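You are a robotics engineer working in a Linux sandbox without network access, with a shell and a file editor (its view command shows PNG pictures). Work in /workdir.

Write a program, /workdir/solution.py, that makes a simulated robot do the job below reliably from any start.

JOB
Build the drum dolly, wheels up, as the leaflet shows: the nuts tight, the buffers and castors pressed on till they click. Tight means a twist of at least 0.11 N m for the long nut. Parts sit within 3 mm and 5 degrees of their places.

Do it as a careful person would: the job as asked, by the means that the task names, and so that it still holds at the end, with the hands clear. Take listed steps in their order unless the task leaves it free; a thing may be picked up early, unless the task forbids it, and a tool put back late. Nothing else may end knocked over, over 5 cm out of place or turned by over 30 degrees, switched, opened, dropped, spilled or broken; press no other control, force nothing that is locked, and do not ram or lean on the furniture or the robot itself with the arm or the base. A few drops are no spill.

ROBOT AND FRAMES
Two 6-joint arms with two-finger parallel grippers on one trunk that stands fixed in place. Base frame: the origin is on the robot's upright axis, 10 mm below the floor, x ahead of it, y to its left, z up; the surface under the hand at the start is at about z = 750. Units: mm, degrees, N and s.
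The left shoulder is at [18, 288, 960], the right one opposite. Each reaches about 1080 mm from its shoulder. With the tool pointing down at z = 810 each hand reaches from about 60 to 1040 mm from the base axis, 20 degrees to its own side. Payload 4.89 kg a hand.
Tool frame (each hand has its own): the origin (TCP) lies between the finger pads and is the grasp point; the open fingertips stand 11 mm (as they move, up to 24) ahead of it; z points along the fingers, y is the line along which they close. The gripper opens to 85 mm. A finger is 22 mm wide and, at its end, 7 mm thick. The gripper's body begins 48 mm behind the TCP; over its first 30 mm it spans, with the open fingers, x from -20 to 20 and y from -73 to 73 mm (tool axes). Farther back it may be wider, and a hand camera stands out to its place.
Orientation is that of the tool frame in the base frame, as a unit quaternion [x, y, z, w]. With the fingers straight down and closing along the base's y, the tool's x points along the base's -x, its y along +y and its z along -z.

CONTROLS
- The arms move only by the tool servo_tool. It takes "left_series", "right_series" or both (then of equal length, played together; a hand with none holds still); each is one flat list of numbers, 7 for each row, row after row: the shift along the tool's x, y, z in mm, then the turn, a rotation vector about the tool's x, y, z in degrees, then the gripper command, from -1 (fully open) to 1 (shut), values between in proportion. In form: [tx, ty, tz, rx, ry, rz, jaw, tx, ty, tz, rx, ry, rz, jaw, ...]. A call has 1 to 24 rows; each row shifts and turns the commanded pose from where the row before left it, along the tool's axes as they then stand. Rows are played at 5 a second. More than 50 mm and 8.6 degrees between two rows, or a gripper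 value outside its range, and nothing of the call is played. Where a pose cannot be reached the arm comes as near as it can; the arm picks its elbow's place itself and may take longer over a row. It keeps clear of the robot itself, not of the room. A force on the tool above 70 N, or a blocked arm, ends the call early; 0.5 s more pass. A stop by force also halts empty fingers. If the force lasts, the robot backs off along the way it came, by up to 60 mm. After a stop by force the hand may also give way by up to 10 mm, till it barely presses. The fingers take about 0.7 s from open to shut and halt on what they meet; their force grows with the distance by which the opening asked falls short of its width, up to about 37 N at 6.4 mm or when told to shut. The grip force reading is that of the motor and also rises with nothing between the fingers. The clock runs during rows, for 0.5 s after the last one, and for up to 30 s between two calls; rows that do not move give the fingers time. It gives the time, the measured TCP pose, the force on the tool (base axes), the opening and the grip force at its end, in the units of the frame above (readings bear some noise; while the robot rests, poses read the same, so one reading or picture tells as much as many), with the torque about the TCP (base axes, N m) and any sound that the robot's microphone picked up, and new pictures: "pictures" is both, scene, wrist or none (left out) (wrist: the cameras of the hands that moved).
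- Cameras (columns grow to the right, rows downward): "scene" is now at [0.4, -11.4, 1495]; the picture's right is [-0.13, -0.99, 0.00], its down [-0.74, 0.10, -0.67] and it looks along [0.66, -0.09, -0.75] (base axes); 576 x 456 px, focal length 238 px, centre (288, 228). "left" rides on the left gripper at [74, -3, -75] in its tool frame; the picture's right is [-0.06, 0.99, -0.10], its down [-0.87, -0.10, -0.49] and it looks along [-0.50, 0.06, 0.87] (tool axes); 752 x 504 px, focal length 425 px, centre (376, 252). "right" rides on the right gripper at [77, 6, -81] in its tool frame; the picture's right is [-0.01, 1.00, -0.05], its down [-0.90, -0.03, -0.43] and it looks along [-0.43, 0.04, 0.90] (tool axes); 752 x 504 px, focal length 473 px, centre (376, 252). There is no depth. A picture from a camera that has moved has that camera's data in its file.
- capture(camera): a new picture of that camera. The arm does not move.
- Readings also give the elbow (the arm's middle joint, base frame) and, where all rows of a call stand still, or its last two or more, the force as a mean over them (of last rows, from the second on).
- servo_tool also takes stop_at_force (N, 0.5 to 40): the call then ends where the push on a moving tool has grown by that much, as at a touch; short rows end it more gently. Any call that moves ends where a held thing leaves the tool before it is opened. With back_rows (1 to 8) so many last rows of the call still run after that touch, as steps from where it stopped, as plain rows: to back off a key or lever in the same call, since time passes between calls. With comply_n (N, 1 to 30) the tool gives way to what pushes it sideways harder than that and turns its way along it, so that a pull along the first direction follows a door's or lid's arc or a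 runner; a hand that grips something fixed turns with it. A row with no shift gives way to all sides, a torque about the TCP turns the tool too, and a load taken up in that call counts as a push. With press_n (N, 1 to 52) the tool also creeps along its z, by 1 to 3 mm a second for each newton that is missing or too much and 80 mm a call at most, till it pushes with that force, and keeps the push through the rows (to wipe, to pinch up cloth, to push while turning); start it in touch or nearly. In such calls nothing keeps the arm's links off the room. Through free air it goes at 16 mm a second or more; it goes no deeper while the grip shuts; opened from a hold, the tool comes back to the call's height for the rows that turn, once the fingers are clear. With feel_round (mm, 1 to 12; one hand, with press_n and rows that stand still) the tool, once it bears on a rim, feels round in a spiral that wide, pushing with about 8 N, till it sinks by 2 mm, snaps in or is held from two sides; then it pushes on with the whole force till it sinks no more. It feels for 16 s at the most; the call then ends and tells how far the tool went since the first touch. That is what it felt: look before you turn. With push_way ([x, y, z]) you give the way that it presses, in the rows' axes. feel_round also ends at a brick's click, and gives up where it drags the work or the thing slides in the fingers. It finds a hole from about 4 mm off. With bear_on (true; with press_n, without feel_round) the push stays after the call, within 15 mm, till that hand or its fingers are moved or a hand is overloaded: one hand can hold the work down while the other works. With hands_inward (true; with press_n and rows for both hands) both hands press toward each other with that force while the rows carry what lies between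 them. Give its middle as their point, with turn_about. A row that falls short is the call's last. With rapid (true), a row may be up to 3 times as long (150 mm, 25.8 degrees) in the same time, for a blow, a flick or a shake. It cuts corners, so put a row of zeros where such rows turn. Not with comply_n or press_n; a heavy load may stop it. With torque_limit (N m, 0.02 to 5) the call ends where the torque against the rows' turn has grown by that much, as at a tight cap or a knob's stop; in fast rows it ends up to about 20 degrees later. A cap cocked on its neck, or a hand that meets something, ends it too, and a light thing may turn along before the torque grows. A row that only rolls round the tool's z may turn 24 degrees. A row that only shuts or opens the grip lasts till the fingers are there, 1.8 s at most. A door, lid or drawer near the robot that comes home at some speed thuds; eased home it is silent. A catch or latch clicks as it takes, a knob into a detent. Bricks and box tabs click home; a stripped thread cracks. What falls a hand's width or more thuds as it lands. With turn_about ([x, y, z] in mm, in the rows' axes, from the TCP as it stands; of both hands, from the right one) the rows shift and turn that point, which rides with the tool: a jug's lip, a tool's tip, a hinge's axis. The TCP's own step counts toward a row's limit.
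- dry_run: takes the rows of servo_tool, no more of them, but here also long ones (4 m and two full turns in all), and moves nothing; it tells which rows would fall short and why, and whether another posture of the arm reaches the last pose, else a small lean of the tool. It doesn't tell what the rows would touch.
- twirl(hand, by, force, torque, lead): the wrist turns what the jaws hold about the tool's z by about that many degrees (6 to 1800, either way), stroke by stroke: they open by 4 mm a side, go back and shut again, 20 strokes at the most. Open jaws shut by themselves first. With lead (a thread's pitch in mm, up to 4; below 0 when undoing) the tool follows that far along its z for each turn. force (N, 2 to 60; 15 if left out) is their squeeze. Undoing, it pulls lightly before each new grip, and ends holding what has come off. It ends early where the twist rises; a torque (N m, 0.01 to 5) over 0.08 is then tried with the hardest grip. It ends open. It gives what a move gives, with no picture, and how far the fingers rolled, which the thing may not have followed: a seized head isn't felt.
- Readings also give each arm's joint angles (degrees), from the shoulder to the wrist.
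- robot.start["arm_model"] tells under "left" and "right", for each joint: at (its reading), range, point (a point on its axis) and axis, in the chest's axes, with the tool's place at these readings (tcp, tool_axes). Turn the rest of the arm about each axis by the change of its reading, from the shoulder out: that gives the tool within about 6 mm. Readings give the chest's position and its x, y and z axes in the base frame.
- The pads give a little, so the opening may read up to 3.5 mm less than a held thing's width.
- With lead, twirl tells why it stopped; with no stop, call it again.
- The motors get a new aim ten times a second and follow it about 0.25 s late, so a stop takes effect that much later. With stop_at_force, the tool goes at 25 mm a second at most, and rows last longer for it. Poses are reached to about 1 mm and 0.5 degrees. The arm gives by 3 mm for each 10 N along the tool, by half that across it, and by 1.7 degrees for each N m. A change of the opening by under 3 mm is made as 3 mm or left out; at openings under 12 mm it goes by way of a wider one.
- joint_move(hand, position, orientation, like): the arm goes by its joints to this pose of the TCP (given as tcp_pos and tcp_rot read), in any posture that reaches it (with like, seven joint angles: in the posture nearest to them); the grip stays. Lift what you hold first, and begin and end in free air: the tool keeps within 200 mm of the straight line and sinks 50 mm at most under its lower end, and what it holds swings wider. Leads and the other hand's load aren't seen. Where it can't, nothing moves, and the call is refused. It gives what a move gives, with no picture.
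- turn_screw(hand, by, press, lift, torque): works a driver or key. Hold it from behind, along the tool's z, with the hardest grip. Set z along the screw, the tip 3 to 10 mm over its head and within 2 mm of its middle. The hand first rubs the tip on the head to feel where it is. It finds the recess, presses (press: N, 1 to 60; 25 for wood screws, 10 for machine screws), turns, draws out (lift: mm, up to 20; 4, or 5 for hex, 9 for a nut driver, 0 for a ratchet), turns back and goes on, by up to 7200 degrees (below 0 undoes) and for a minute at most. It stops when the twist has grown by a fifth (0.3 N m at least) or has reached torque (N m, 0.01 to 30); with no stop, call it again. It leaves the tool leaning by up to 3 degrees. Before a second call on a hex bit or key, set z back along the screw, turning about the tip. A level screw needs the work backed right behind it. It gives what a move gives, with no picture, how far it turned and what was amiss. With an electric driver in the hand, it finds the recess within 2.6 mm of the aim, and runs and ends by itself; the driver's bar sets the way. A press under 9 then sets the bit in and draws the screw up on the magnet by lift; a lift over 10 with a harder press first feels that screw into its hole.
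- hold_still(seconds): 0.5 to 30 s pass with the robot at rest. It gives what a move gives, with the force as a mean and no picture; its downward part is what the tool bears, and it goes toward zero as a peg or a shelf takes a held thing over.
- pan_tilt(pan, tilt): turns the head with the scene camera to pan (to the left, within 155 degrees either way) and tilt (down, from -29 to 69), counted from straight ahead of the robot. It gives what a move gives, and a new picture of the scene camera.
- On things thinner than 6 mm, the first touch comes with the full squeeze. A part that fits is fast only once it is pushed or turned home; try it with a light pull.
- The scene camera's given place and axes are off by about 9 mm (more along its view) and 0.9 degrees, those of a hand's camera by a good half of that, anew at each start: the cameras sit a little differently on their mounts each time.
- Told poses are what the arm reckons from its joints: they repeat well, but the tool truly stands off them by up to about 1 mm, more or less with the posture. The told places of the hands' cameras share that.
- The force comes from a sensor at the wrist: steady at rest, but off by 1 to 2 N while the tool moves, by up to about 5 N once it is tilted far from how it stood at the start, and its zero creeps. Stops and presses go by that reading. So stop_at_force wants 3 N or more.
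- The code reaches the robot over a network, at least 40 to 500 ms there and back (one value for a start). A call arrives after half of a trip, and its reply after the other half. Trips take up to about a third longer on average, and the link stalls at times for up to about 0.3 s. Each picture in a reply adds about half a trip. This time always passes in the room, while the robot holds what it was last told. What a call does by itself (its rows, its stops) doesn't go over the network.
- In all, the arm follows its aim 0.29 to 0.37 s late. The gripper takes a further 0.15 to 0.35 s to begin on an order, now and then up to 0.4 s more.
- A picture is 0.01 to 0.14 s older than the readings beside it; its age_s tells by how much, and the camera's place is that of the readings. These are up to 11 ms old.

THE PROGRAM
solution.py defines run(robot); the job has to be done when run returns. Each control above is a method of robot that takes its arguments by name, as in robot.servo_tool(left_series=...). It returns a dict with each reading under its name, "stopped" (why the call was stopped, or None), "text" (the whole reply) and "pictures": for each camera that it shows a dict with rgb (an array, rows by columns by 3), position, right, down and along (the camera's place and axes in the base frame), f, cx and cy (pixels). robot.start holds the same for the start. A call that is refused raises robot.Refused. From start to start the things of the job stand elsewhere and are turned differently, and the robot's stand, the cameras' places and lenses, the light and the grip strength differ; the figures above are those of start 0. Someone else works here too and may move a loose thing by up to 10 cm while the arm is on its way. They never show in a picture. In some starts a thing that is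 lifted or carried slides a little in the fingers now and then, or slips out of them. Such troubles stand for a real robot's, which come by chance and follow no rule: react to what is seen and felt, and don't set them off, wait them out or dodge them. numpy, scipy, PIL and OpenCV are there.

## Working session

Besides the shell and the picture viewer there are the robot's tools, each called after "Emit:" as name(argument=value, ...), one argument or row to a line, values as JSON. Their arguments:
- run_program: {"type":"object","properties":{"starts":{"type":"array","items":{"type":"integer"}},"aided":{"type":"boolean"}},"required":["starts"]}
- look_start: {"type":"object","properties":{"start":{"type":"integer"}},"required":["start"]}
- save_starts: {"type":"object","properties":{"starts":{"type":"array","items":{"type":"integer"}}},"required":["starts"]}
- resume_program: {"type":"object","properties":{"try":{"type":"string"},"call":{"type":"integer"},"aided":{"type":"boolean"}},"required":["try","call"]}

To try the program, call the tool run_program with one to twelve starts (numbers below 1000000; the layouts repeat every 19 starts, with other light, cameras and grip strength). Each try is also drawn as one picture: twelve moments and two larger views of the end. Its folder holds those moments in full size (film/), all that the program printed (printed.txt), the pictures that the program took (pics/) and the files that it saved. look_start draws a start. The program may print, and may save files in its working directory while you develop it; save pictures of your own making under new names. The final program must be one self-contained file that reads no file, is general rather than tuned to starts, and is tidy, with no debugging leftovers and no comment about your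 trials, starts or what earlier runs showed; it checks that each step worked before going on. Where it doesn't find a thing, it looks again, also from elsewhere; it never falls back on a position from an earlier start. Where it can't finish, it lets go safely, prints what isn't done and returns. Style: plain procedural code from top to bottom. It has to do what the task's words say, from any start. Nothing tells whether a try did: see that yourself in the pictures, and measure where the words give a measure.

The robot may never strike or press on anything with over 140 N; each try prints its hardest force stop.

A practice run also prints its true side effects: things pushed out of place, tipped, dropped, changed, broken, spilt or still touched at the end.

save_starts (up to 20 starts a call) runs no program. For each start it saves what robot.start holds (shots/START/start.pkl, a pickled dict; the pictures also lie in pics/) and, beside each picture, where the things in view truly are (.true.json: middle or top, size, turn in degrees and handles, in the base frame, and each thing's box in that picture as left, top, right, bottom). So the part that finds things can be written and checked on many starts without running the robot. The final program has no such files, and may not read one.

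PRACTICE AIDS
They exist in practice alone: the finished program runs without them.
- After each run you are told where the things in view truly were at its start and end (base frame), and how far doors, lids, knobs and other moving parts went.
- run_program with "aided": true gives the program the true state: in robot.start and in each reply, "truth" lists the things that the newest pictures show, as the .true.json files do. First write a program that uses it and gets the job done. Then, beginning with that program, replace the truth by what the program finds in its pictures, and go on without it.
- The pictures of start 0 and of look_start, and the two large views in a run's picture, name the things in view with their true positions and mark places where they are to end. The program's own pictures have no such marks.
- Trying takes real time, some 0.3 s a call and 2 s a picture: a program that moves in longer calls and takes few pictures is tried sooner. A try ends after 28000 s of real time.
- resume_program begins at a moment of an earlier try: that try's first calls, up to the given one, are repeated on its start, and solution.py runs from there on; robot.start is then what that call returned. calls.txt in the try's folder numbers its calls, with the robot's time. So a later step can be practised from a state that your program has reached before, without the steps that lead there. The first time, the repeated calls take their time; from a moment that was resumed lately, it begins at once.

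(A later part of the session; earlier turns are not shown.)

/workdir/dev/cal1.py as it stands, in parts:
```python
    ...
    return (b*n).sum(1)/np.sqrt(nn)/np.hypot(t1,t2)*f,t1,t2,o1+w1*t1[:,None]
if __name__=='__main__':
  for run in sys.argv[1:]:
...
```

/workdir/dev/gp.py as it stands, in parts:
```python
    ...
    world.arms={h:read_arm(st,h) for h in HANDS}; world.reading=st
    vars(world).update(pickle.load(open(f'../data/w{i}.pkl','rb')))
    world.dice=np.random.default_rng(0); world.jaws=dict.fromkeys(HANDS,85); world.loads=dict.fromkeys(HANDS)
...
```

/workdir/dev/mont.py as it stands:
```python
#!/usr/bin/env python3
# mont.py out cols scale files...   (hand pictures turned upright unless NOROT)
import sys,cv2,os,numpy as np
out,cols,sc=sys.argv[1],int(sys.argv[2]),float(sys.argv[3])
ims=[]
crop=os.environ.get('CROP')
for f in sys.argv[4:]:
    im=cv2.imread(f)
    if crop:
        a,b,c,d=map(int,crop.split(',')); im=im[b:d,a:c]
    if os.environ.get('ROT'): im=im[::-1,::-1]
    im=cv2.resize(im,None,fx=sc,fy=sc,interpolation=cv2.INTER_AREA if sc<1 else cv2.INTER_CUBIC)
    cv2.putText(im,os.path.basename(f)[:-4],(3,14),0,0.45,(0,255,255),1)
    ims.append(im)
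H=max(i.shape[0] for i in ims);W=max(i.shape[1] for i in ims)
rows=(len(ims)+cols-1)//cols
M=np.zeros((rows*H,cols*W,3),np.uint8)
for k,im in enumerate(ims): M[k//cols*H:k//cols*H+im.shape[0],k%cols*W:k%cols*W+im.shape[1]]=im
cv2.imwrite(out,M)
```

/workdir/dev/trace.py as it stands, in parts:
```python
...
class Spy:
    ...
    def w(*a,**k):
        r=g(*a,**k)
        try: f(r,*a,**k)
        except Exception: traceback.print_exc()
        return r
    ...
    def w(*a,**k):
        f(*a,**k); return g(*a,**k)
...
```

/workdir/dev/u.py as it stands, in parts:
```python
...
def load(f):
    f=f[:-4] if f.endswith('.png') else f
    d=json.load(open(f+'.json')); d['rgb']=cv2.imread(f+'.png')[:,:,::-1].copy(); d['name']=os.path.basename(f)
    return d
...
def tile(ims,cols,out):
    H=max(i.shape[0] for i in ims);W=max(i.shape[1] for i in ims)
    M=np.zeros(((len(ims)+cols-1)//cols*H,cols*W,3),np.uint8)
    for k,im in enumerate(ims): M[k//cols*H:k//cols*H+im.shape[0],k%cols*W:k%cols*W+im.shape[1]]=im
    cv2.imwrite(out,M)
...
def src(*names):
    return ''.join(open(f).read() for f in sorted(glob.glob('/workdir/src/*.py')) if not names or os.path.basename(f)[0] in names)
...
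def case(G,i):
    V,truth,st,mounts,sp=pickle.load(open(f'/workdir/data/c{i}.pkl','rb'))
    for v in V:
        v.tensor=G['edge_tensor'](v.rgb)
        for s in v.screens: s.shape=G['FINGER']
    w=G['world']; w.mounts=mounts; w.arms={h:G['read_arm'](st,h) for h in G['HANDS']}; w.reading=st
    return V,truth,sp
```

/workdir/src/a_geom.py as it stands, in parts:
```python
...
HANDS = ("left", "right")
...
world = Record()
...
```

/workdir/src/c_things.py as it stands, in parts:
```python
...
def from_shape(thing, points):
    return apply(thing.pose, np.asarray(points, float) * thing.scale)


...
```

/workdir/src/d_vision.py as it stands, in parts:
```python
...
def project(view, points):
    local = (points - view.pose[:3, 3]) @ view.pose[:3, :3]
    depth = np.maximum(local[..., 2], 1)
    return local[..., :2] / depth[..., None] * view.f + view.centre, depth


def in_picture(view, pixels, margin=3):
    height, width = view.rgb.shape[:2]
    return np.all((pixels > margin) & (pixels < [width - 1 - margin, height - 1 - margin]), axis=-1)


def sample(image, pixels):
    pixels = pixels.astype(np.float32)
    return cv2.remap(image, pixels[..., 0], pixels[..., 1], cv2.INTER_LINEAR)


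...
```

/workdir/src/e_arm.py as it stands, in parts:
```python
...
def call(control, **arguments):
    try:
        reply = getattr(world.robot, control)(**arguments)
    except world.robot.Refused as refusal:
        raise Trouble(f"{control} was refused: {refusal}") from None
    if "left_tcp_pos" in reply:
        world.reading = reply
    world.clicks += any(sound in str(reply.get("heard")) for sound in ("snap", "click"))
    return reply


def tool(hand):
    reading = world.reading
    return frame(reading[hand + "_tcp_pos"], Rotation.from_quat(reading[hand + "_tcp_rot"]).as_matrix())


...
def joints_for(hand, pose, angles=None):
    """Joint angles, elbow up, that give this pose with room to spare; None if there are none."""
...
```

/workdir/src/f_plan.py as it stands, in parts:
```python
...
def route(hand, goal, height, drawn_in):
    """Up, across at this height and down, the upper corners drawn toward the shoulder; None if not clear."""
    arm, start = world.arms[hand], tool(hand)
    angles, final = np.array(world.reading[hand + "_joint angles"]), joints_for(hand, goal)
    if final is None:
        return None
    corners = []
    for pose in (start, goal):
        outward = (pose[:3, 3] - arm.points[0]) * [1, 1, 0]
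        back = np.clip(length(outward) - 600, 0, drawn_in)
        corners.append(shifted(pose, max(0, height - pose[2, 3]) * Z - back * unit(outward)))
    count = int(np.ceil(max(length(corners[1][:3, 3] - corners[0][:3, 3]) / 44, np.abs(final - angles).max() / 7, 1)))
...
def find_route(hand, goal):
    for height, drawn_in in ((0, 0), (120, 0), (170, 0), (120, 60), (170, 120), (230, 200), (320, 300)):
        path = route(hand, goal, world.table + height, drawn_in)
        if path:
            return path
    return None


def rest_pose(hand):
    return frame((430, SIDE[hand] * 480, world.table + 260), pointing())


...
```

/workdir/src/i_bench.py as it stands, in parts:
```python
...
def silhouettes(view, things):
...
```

View /workdir/v/a.png

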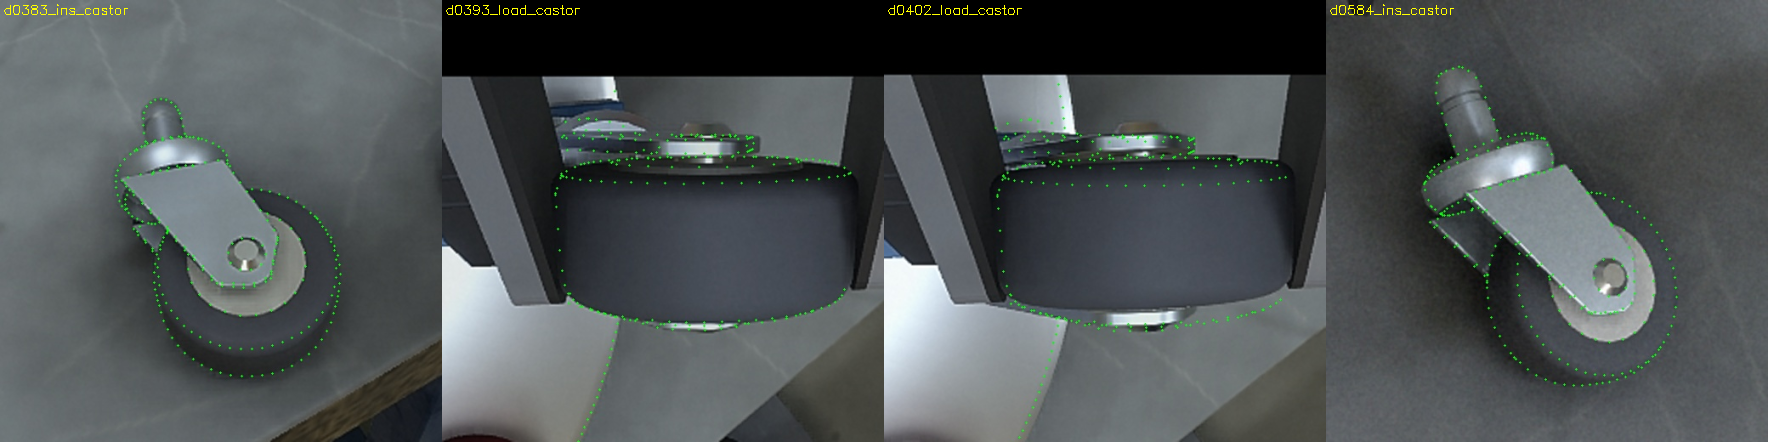

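```bash
cd /workdir/dev; cat > st.py <<'E'
from u import *
import sys,time
exec(src())
def state(f):
    vars(world).update(pickle.load(open(f,'rb')))
if __name__=='__main__':
  for f in sys.argv[1:]:
    state(f); r=world.reading
    print(f, r['text'][:500].replace('\n',' | ')[:330])
    for h in HANDS: print('  ',h,r[h+'_tcp_pos'],tool(h)[:3,2],r[h+'_joint angles'],r[h+'_force'],r[h+'_width'])
E
python st.py ../runs/018_start1/w049[69]_trouble.pkl ../runs/018_start6/w0530_trouble.pkl; python - <<'E'
from st import *
state('../runs/018_start1/w0496_trouble.pkl'); print(world.arms['left'].limits.T)
p=find_route('left',rest_pose('left')); a=np.array(world.reading['left_joint angles'])
for q in p[::3]:
    a=joints_for('left',q,a); print(q[:3,3],a)
E
cd ../runs; grep -B7 "^#530" 018_start6/printed.txt | cut -c1-220; python ../dev/mont.py ../v/a.png 3 0.85 018_start6/d0526_ins_castor.jpg $(ls 018_start6/pics/*.png | awk -F'[/_]' '$4>520 && $4<529'|tail -1)
```

```text
../runs/018_start1/w0496_trouble.pkl t: 1000.7 | left_tcp_pos: [515.8, -424.3, 870.8] | left_tcp_rot: [-0.051, 0.902, 0.035, 0.427] | left_force: [0.1, -0.7, -0.7] | left_ft_torque: [0.09, -0.01, 0.08] | left_width: 0.0 | left_grip_force: 29.5 | left_joint angles: [64.3, 79.7, 0.0, 17.1, 117.4, 137.5, 61.6] | left_elbow: [234.9, 40.0, 1035.9] | left hand out of rea
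   left [515.8, -424.3, 870.8] [ 0.77  0.11 -0.63] [64.3, 79.7, 0.0, 17.1, 117.4, 137.5, 61.6] [0.1, -0.7, -0.7] 0.0
   right [431.5, -478.9, 1003.6] [ 0.    0.02 -1.  ] [-30.5, -16.5, 0.0, 124.5, 107.5, 89.1, -30.3] [0.5, -0.3, 1.4] 85.3
../runs/018_start1/w0499_trouble.pkl t: 1009.0 | left_tcp_pos: [442.9, 482.3, 985.3] | left_tcp_rot: [0.003, 1.0, -0.012, -0.021] | left_force: [0.8, -0.7, 0.8] | left_mean force: [-0.26, 0.37, 0.47] | left_ft_torque: [0.11, 0.12, -0.01] | left_width: 8.1 | left_grip_force: 0.0 | left_joint angles: [-29.4, -12.1, 0.0, 123.6, 108.7, 90.0, -29.9] | left_elbow: [-14.0
   left [442.9, 482.3, 985.3] [-0.04 -0.02 -1.  ] [-29.4, -12.1, 0.0, 123.6, 108.7, 90.0, -29.9] [0.8, -0.7, 0.8] 8.1
   right [431.1, -479.0, 1003.5] [ 0.    0.01 -1.  ] [-30.4, -16.6, 0.0, 124.6, 107.6, 89.3, -30.3] [0.2, -0.5, 0.8] 84.8
../runs/018_start6/w0530_trouble.pkl t: 1049.8 | left_tcp_pos: [429.9, 481.5, 1002.1] | left_tcp_rot: [0.002, 1.0, -0.001, 0.001] | left_force: [0.4, 0.0, 0.1] | left_ft_torque: [0.01, 0.08, -0.01] | left_width: 85.0 | left_grip_force: 0.0 | left_joint angles: [-30.4, -16.7, 0.0, 125.0, 108.3, 89.9, -30.8] | left_elbow: [-42.0, 352.0, 1366.8] | right_tcp_pos: [851.
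   left [429.9, 481.5, 1002.1] [ 0. -0. -1.] [-30.4, -16.7, 0.0, 125.0, 108.3, 89.9, -30.8] [0.4, 0.0, 0.1] 85.0
   right [851.0, -423.9, 784.2] [-0.23 -0.09 -0.97] [-7.9, 60.1, 0.0, 49.4, 97.2, 97.1, -16.9] [1.4, 0.5, 3.9] 47.2
[[-170.  -95.    0.    2.  -66. -170. -175.]
 [ 170.  112.    0.  164.  273.  170.  175.]]
[ 511.71 -381.24  876.88] [ 63.13  69.2    0.    35.84 121.41 136.27  61.76]
[ 499.46 -252.05  895.11] [ 58.57  50.34   0.    64.75 121.74 130.95  59.75]
[ 487.2  -122.87  913.35] [ 51.97  35.44   0.    84.41 121.14 124.21  53.68]
[474.94   6.32 931.58] [ 42.54  21.42   0.   100.5  121.3  116.98  43.66]
[462.69 135.5  949.82] [ 29.12   7.57   0.   113.65 121.   109.67  29.38]
[450.43 264.69 968.06] [ 10.36  -5.46   0.   122.88 118.53 102.27  10.08]
[438.17 393.88 986.29] [-13.54 -14.69   0.   126.56 113.21  94.75 -13.77]
#522 t1019 seated castor [611.2  43.9 814.4] yaw 143.2 tilt 0.0 TRUE ?
#522 t1019 === DONE castor 1 real 1119
#526 t1027    refit True 0.61 castor [ 829.7 -443.1  754.1] yaw 145.3 tilt 93.2 TRUE d=[-0.3 -0.1 -0.9] dz=[ 2.  -2.3] yaw 144.0 tilt 94
#526 t1027 inspect castor [ 829.7 -443.1  754.1] yaw 145.3 tilt 93.2 TRUE d=[-0.3 -0.1 -0.9] dz=[ 2.  -2.3] yaw 144.0 tilt 94
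#526 t1027 plan right seat None yaw None cost 20.3 lean 15 width 42.2 [47.2 47.2] point in tool [ 8.   0.  18.7]
#528 t1047    refit True 0.57 castor [ 829.9 -443.2  754.1] yaw 145.0 tilt 93.0 TRUE d=[-0.1 -0.2 -0.9] dz=[ 2.1 -2.2] yaw 144.0 tilt 94
      [530 servo_tool t=1049.8] {'stopped': 'stopped in row 6 (right hand): the force on the tool changed by as much as was asked; the commanded pose now l'}
#530 t1050 !!! TROUBLE the fingers met something on the way in last fit 0.57 ['advance', 'pick', 'grip']
```

View /workdir/v/a.png

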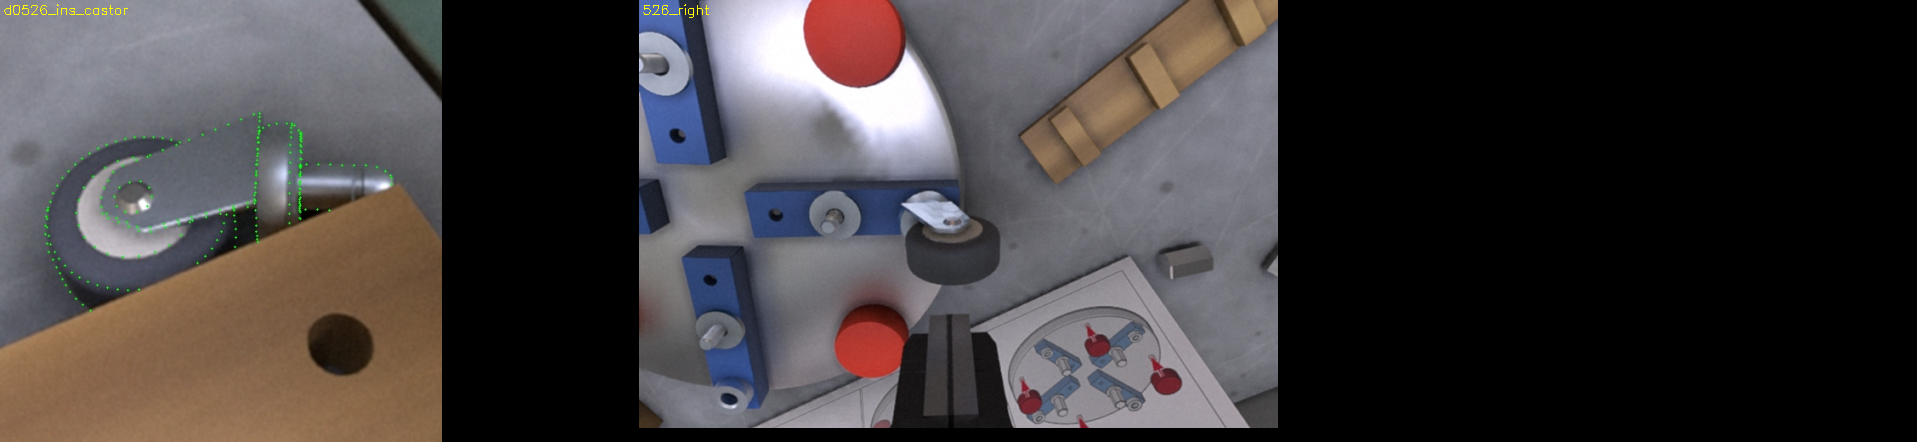

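```bash
cd /workdir/runs; for d in 018_*; do echo -n "$d: "; grep -A1 "'heard'" $d/printed.txt | grep -v "^--" | sed -E "s/.*'heard': '([a-z, ]*)'.*/\1/; s/^#[0-9]+ t[0-9]+ push ([0-9]+) .*F\[.* ([-0-9.]+) ?\].*/@\1(\2)/" | cut -c1-30| tr '\n' ' '; echo; done; sed -n '/inspect castor/,$p' 018_start3/printed.txt | sed -n '8,28p' | cut -c1-180; grep -h "seated castor" 018_*/printed.txt | grep -v "TRUE ?" | cut -c1-150 | awk 'NR%2==0'
```

```text
018_start1: snap @36(35.5) snap @24(24.) snap @24(23.4) snap @24(25.2) snap @24(23.9) thud, thud #496 t1001 !!! TROUBLE the lef thud       [498 servo_tool t=1003.7 
018_start2: snap @24(23.6) snap @36(34.4) snap @24(23.) snap @24(24.4) snap @24(24.9) snap @24(23.5) snap @36(35.7) snap @36(36.5) 
018_start3: snap @36(35.2) snap @24(24.4) snap @24(22.7) snap @50(50.4) snap @24(24.8) snap @24(24.5) snap @24(24.2) snap @36(36.6) 
018_start4: snap @24(23.8) snap @36(35.9) snap @24(24.1) snap @24(24.3) snap @24(24.4) snap @36(36.) 
018_start6: snap @36(35.3) snap @24(23.2) snap @36(34.3) snap @24(22.1) snap @24(23.) snap @36(35.6) 
018_start7: snap @36(35.2) snap @24(22.9) snap @36(32.7) snap @36(34.6) 
#383 t787 settle [713.7  65.3 852.9] F[ 2.1 -0.1 -4.3] w39.2 off [ 0.2  0.2 -0.6] [ 0.3 -0.  -0.3]
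#384 t791 push 7 3.5s {} [714.   64.5 832.1] F[ 3.6 -1.2  7.6] w39.2
#385 t793 push 7 1.2s {} [714.   64.5 832.1] F[ 4.2 -0.8  5.8] w39.2
#391 t803    refit True 0.68 pan [652.7 -50.1 769.7] yaw 10.9 tilt 0.0 TRUE d=[-0.3 -1.1 -0.3] dz=[-0.6 -0.1] yaw -79.0 tilt 0
#391 t803 seated castor [724.   52.7 809.2] yaw 56.1 tilt 0.0 TRUE ?
#393 t807    refit True 0.57 castor [723.9  53.6 809.2] yaw 54.3 tilt 2.2 TRUE ?
#395 t811 push 12 1.0s {} [726.2  56.2 867.7] F[-0.4  0.4 12.7] w0.0
      [396 servo_tool t=812.5] {'heard': 'snap'}
#396 t812 push 24 1.0s {} [727.   57.  866.6] F[-1.9 -0.4 24.8] w0.0
#401 t819    refit True 0.67 pan [652.7 -50.  769.7] yaw 10.9 tilt 0.0 TRUE d=[-0.3 -1.  -0.3] dz=[-0.6 -0.1] yaw -79.0 tilt 0
#401 t819 seated castor [724.1  53.2 807.9] yaw 56.3 tilt 0.0 TRUE ?
#401 t819 === DONE castor 0 real 858
#405 t826    refit True 0.67 castor [ 652.6 -451.2  753.2] yaw -112.9 tilt 94.8 TRUE d=[-0.4 -0.2  0.2] dz=[ 1.9 -0.9] yaw -114.0 tilt 94
#405 t826 inspect castor [ 652.6 -451.2  753.2] yaw -112.9 tilt 94.8 TRUE d=[-0.4 -0.2  0.2] dz=[ 1.9 -0.9] yaw -114.0 tilt 94
#405 t826 plan right seat 2 yaw 0 cost 14.0 lean 45 width 39.0 [53. 53.] point in tool [ 4.  -0.  16.1]
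#407 t831    refit True 0.57 castor [ 653.  -450.8  753.2] yaw -111.5 tilt 95.5 TRUE d=[-0.   0.2  0.2] dz=[ 1.6 -0.7] yaw -114.0 tilt 94
#410 t836 grip [ 628.4 -444.2  766.4] F[ 1.7 -0.9 -2.7] w39.2 wanted [ 628.8 -444.2  765.8] 39.0
#414 t845 load w39.2 moved [-1.3 -0.4  2.1] origin [-0.7 -0.3  2.7] turn [ 0.   2.9 -0.2] 0.65 castor [ 581.8 -154.1  845.9] yaw -124.1 tilt 2.5 TRUE d=[-1.2  0.9 -3.1] dz=[-2. -3.
#414 t845    refit True 0.70 pan [652.8 -49.9 769.7] yaw 11.0 tilt 0.0 TRUE d=[-0.2 -0.9 -0.3] dz=[-0.6 -0.1] yaw -79.0 tilt 0
#414 t845    refit True 0.68 leg [ 608.8 -115.9  779.4] yaw -123.9 tilt 0.0 TRUE d=[-0.2 -0.9 -0.6] dz=[-0.3  0.1] yaw -124.0 tilt 0
#415 t847 settle [ 593.7 -164.6  857.1] F[-0.8 -0.5  1.1] w39.2 off [-0.3  0.2  0.5] [-0.   0.2  0.2]
#499 t944 seated castor [544.3 -13.8 813.8] yaw -139.1 tilt 0.0 TRUE d=[ 1.3  1.2 -0.2] dz=[-0.1 -0.3] yaw -139.0 tilt 0
#608 t1149 seated castor [730.5 -28.1 813.8] yaw -49.5 tilt 0.0 TRUE d=[ 0.5 -0.1 -0.2] dz=[-0.1 -0.3] yaw -49.0 tilt 0
#426 t875 seated castor [ 582.  -154.3  809.2] yaw -125.2 tilt 0.0 TRUE d=[ 0.  -1.3  0.2] dz=[0.3 0.1] yaw -126.0 tilt 0
#462 t948 seated castor [548.   20.4 809.2] yaw 146.0 tilt 0.0 TRUE d=[-1.   0.4  0.2] dz=[0.3 0.1] yaw 145.0 tilt 0
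#452 t876 seated castor [763.5  13.2 810.8] yaw 28.8 tilt 0.0 TRUE d=[-0.5 -0.8  0.8] dz=[0.1 0.5] yaw 29.0 tilt 0
#477 t936 seated castor [796.7  77.  815.7] yaw 56.6 tilt 0.0 TRUE d=[-1.3 -1.   0.7] dz=[-0.1  0.5] yaw 58.0 tilt 0
```

```bash
cd /workdir/dev; cat > lf.py <<'E'
from st import *
ims=[]
for i in range(19):
    V,truth,sp=case(globals(),i); state(f'../data/w{i}.pkl'); L=world.leaflet
    hs,ys=np.mgrid[270:0:-0.8,205:-205:-0.8]
    P=from_shape(L,np.dstack([0.485*hs,ys,hs]).reshape(-1,3)).reshape(*hs.shape,3)
    acc=0;w=1e-9
    for v in V:
        px,d=project(v,P); m=in_picture(v,px)*(sample(1-silhouettes(v,v.screens),px)>0)*(300/d)**8*(d>50)
        acc=acc+sample(v.rgb,px)*m[...,None]; w=w+m
    im=(acc/w[...,None]).astype('u1')[:,:,::-1].copy(); cv2.putText(im,str(i),(400,25),0,.8,(0,0,255),2); ims.append(im)
tile(ims,4,'../v/a.png')
E
python lf.py
```

```text
(no output)
```

View /workdir/v/a.png

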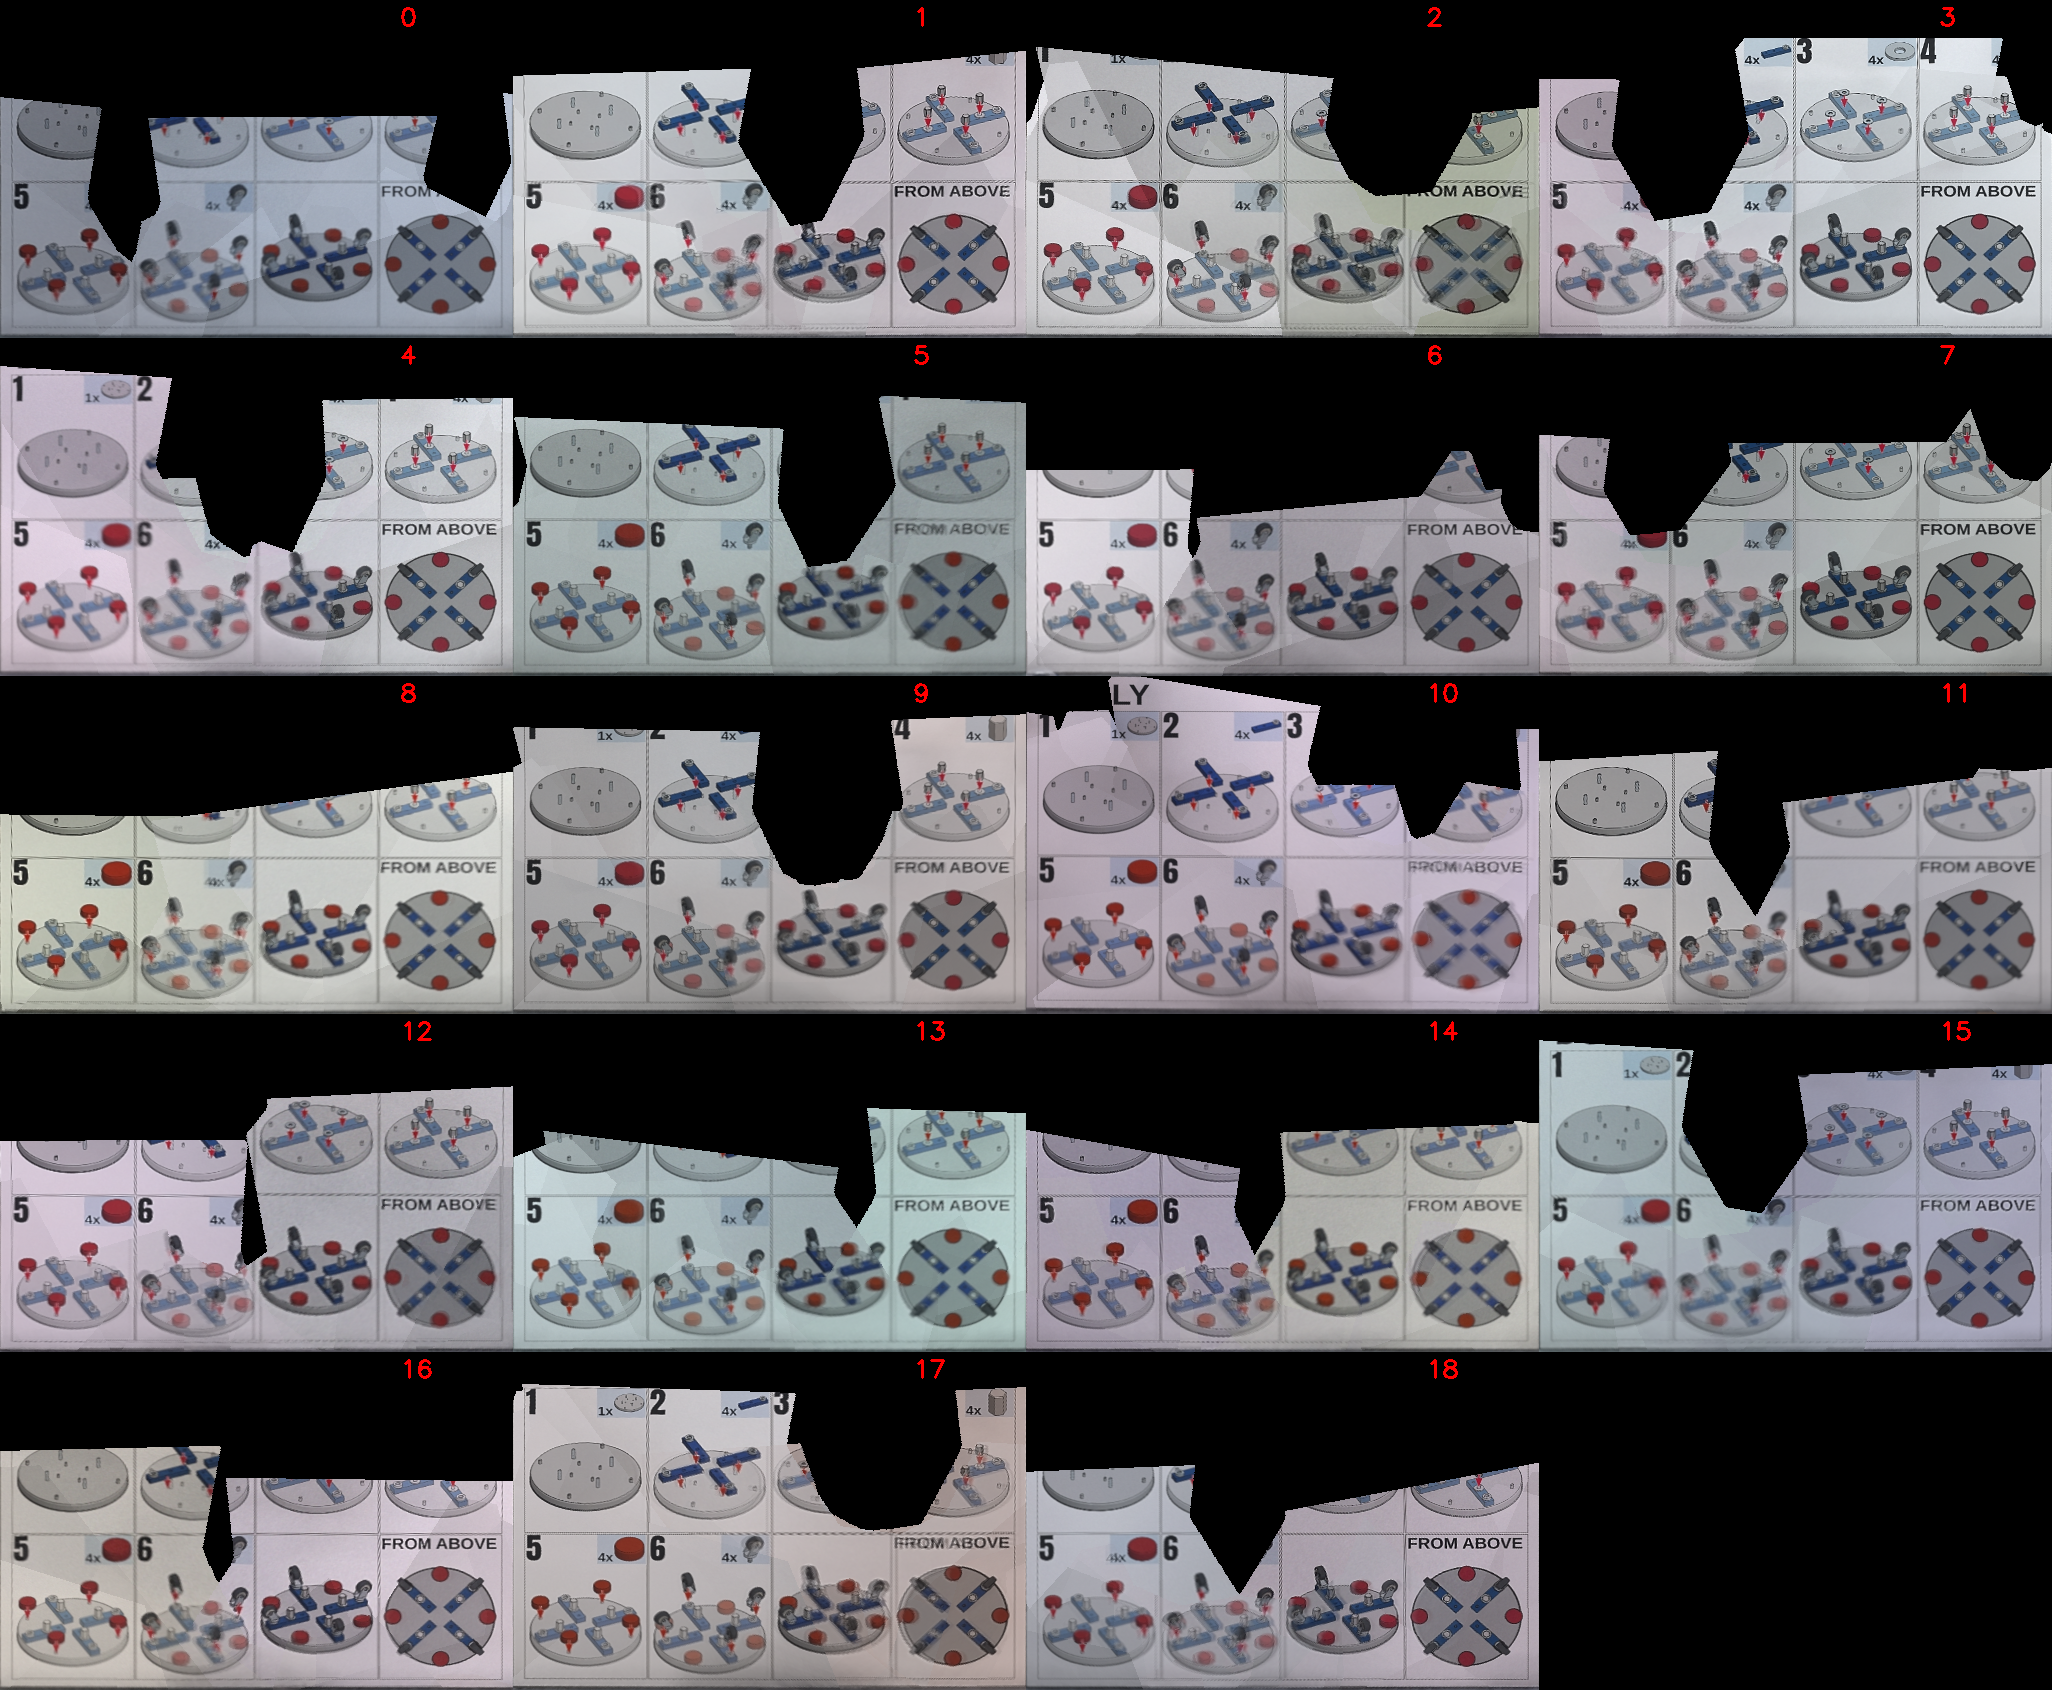

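```bash
cd /workdir && wc -l src/*.py dev/*.py && cat src/a_geom.py src/b_shapes.py src/c_things.py
```

```text
    84 src/a_geom.py
   123 src/b_shapes.py
    12 src/c_things.py
   158 src/d_vision.py
   116 src/e_arm.py
   137 src/f_plan.py
   103 src/g_survey.py
    95 src/h_search.py
   160 src/i_bench.py
   234 src/j_parts.py
   180 src/k_grasp.py
   224 src/l_handle.py
    63 src/m_run.py
    64 dev/base0.py
    27 dev/boot.py
    42 dev/cal1.py
    30 dev/det.py
    50 dev/dims.py
    29 dev/exp1.py
    25 dev/gp.py
    14 dev/gp2.py
    12 dev/lf.py
     9 dev/loads.py
    12 dev/m1.py
    23 dev/m2.py
     6 dev/m3.py
    12 dev/m4.py
    19 dev/mont.py
    17 dev/mos.py
    20 dev/mos2.py
    12 dev/prep.py
    10 dev/st.py
    34 dev/t.py
    89 dev/trace.py
    57 dev/u.py
     2 dev/x_skip.py
  2304 total
"""Builds the drum dolly: legs, washers, long nuts, buffers and castors, in the leaflet's order.

Things are found by fitting edge models to the pictures of the hand cameras. Poses are 4 x 4
matrices in the base frame; units are mm, degrees and N.
"""
from functools import lru_cache
from itertools import product
from types import SimpleNamespace as Record

import cv2
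import numpy as np
from numpy.lib.stride_tricks import sliding_window_view
from scipy.optimize import least_squares
from scipy.spatial import ConvexHull
from scipy.spatial.transform import Rotation

HANDS = ("left", "right")
SIDE = {"left": 1, "right": -1}
OTHER = {"left": "right", "right": "left"}
X, Y, Z = np.eye(3)

# All that the program has learnt about the robot and the bench.
world = Record()


# ---------------------------------------------------------------- geometry

def unit(v):
    return v / np.maximum(np.linalg.norm(v, axis=-1, keepdims=True), 1e-9)


def length(v):
    return float(np.linalg.norm(v))


def turn(axis, degrees):
    return Rotation.from_rotvec(np.asarray(axis, float) * degrees, degrees=True).as_matrix()


def frame(position=(0, 0, 0), axes=np.eye(3)):
    pose = np.eye(4)
    pose[:3, :3], pose[:3, 3] = axes, position
    return pose


def inverse(pose):
    return frame(-pose[:3, 3] @ pose[:3, :3], pose[:3, :3].T)


def apply(pose, points):
    return np.asarray(points, float) @ pose[:3, :3].T + pose[:3, 3]


def shifted(pose, by):
    return frame(pose[:3, 3] + by, pose[:3, :3])


def turn_between(a, b):
    """Rotation vector, in a's axes, that takes a's orientation to b's."""
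    return Rotation.from_matrix(a[:3, :3].T @ b[:3, :3]).as_rotvec(degrees=True)


def angle(a, b):
    return float(np.degrees(np.arccos(np.clip(unit(a) @ unit(b), -1, 1))))


def aligning(a, b):
    """The smallest rotation that takes direction a to direction b."""
    return turn(unit(np.cross(a, b)), angle(a, b))


def heading(v):
    return float(np.degrees(np.arctan2(v[1], v[0])))


def wrap(degrees, period=360):
    return (degrees + period / 2) % period - period / 2


def pointing(yaw=0, pitch=0, roll=0):
    """Tool axes: fingers down, the camera facing `yaw`, the fingers leaning that way by `pitch`."""
    return turn(Z, yaw) @ turn(Y, -pitch) @ turn(X, roll) @ np.diag([-1.0, 1, -1])


# ---------------------------------------------------------------- shapes
# A shape is a union of convex solids. Its edge table has one row per piece of edge:
# point, direction, the normals of the two faces, whether it is a crease, and its length.

def solid(corners):
    hull = ConvexHull(corners)
    rows = []
    for face, (triangle, neighbours) in enumerate(zip(hull.simplices, hull.neighbors)):
        for k, other in enumerate(neighbours):
            n1, n2 = hull.equations[face, :3], hull.equations[other, :3]
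            if other < face or n1 @ n2 > 0.9999:
                continue
            a, b = corners[triangle[k - 1]], corners[triangle[k - 2]]
            span = length(b - a)
            count = int(np.ceil(span / (2.5 + span / 40)))
            for t in (np.arange(count) + 0.5) / count:
                rows.append([*(a + t * (b - a)), *(b - a) / span, *n1, *n2, n1 @ n2 < 0.75, span / count])
    middle = (corners.min(0) + corners.max(0)) / 2
    return Record(edges=np.array(rows), planes=np.unique(hull.equations.round(4), axis=0), corners=corners,
                  middle=middle, radius=np.linalg.norm(corners - middle, axis=1).max())


def box(xs, ys, zs):
    return solid(np.array(list(product(xs, ys, zs)), float))


def turned(profile, at=(0, 0, 0), axes=np.eye(3), sides=20):
    """A solid of revolution from (radius, height) pairs."""
    around = np.arange(sides) * 2 * np.pi / sides
    return solid(apply(frame(at, axes), [(r * np.cos(a), r * np.sin(a), z) for r, z in profile for a in around]))


def ring(radius, at, normal=Z, sides=16):
    """The edge of a hole in a face."""
    across = unit(np.cross(normal, [0.6, 0.5, 0.4]))
    spokes = [turn(normal, 360 * k / sides) @ across for k in range(sides)]
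    return np.array([[*(at + radius * s), *np.cross(normal, s), *normal, *normal, 1, 2 * np.pi * radius / sides]
                     for s in spokes])


def union(solids, rings=()):
    corners = np.vstack([s.corners for s in solids])
    middle = (corners.min(0) + corners.max(0)) / 2
    return Record(solids=solids, edges=np.vstack([s.edges for s in solids] + list(rings)), corners=corners,
                  middle=middle, radius=np.linalg.norm(corners - middle, axis=1).max())


FINGER = union([solid(np.array([(x, y, z) for x in (-12, 12) for y, z in ((-1, 1), (8, 1), (14, -8), (15, -38), (-1, -38))],
                               float)), box((-20, 20), (-2, 36), (-70, -36))])


# The kit's proportions. All its parts share one scale, which is measured on the pan.
PAN_TOP, STUD_TOP, PIN_TOP, RIM_PIN_TOP = 28.0, 60.0, 40.0, 41.0
LEG_TOP, SOCKET_TOP, SOCKET_AT = 16.3, 24.0, 48.0
WASHER_TOP, NUT_HALF, BUFFER_TOP, STEM = 3.0, 14.0, 20.5, 19.6
WHEEL = np.array([11.5, 0, 33.9])


def on_pan(radius, degrees, height=0.0):
    return turn(Z, degrees) @ [radius, 0, height]


def pan_shape():
    solids = [turned([(140.5, 0), (139, PAN_TOP - 1.8), (131, PAN_TOP)], sides=90)]
    for quarter in range(0, 360, 90):
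        for radius, top, bevel, at in ((3.9, STUD_TOP, 0.8, on_pan(72, quarter + 45)),
                                       (3.0, PIN_TOP, 1.3, on_pan(40, quarter + 45)),
                                       (3.9, RIM_PIN_TOP, 1.5, on_pan(122.2, quarter))):
            solids.append(turned([(radius, PAN_TOP), (radius, top - bevel), (radius - bevel, top)], at, sides=12))
    return union(solids)


def leg_shape():
    """The origin is under the stud's hole; x points to the socket."""
    return union([box((-45.6, 63.6), (-12.8, 12.8), (0, LEG_TOP)),
                  turned([(11.7, LEG_TOP), (11.7, SOCKET_TOP)], (SOCKET_AT, 0, 0))],
                 [ring(3.6, [-32, 0, LEG_TOP]), ring(4.6, [0, 0, LEG_TOP]), ring(5.4, [SOCKET_AT, 0, SOCKET_TOP]),
                  ring(3.6, [-32, 0, 0], -Z), ring(4.6, [0, 0, 0], -Z)])


def nut_shape():
    """The origin is its middle; only the lower end is open."""
    return union([turned([(9.8, 0.8 - NUT_HALF), (9.8, NUT_HALF - 0.8)], sides=6)], [ring(4.2, -NUT_HALF * Z, -Z)])


def castor_shape():
    """The origin is under the collar, on the stem's axis; the wheel trails toward x."""
    plate = [(-11.8, 9), (11.8, 9), (19, 30.9), (15.2, 39.9), (10.5, 40.9), (4.2, 38.7)]
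    tyre = [(radius, side * half) for radius, half in ((16.7, 8.7), (19.1, 7.7), (20.1, 5.3)) for side in (-1, 1)]
    solids = [turned([(3, -STEM), (4.4, 2 - STEM), (5, 4 - STEM), (5, 0)], sides=12),
              turned([(12, 0), (14, 2), (14, 6.5), (12.5, 9)]), turned(tyre, WHEEL, turn(X, 90), 28)]
    rings = []
    for side in (-1, 1):
        solids.append(solid(np.array([(x, side * y, z) for x, z in plate for y in (10.2, 11.7)])))
        rings += [ring(12.5, WHEEL + side * 9 * Y, side * Y, 24), ring(3.9, WHEEL + side * 12 * Y, side * Y, 10)]
    return union(solids, rings)


def leaflet_shape():
    """It leans back from the origin; its printed rules count as edges."""
    slope, face = np.array([0.485, 0, 1]), unit(np.array([-1, 0, 0.485]))
    rules = [[*(slope * h + y * Y), *unit(slope), *face, *face, 1, 8] for y in (-99, 0, 99) for h in range(14, 240, 8)]
    rules += [[*(slope * 126 + y * Y), *Y, *face, *face, 1, 8] for y in range(-196, 197, 8)]
    side = [(2, 0), (2, 4), (131, 270), (140, 270), (160, 4), (160, 0)]
    return union([solid(np.array([(x, y, z) for x, z in side for y in (-205, 205)], float))], [np.array(rules)])


SHAPES = {
    "leaflet": leaflet_shape(),
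    "block": union([box((-117, 117), (-25.5, 25.5), (0, 26))], [ring(6, [x, 0, 26]) for x in (-89, -29.7, 29.7, 89)]),
    "strip": union([box((-110, 110), (-21, 21), (0, 7.5))]
                   + [box((x - 6.6, x + 6.6), (-18.8, 18.8), (7.5, 16.5)) for x in (-84, -28, 28, 84)]),
    "pan": pan_shape(), "leg": leg_shape(), "nut": nut_shape(), "castor": castor_shape(),
    "washer": union([turned([(13.1, 0), (13.1, WASHER_TOP)])], [ring(4.7, WASHER_TOP * Z)]),
    "buffer": union([turned([(21.3, 0), (22, 15.7), (21, 19.2), (10, BUFFER_TOP)], sides=32)], [ring(4.5, 0 * Z, -Z)]),
}


def new_part(kind, pose, scale=None):
    return Record(kind=kind, shape=SHAPES[kind], pose=pose, scale=scale or world.scale,
                  flat=True, seat=None, done=False, failures=0, moves=0)


def to_shape(thing, points):
    return (points - thing.pose[:3, 3]) @ thing.pose[:3, :3] / thing.scale


def from_shape(thing, points):
    return apply(thing.pose, np.asarray(points, float) * thing.scale)


def middle(thing):
    return from_shape(thing, thing.shape.middle)
```

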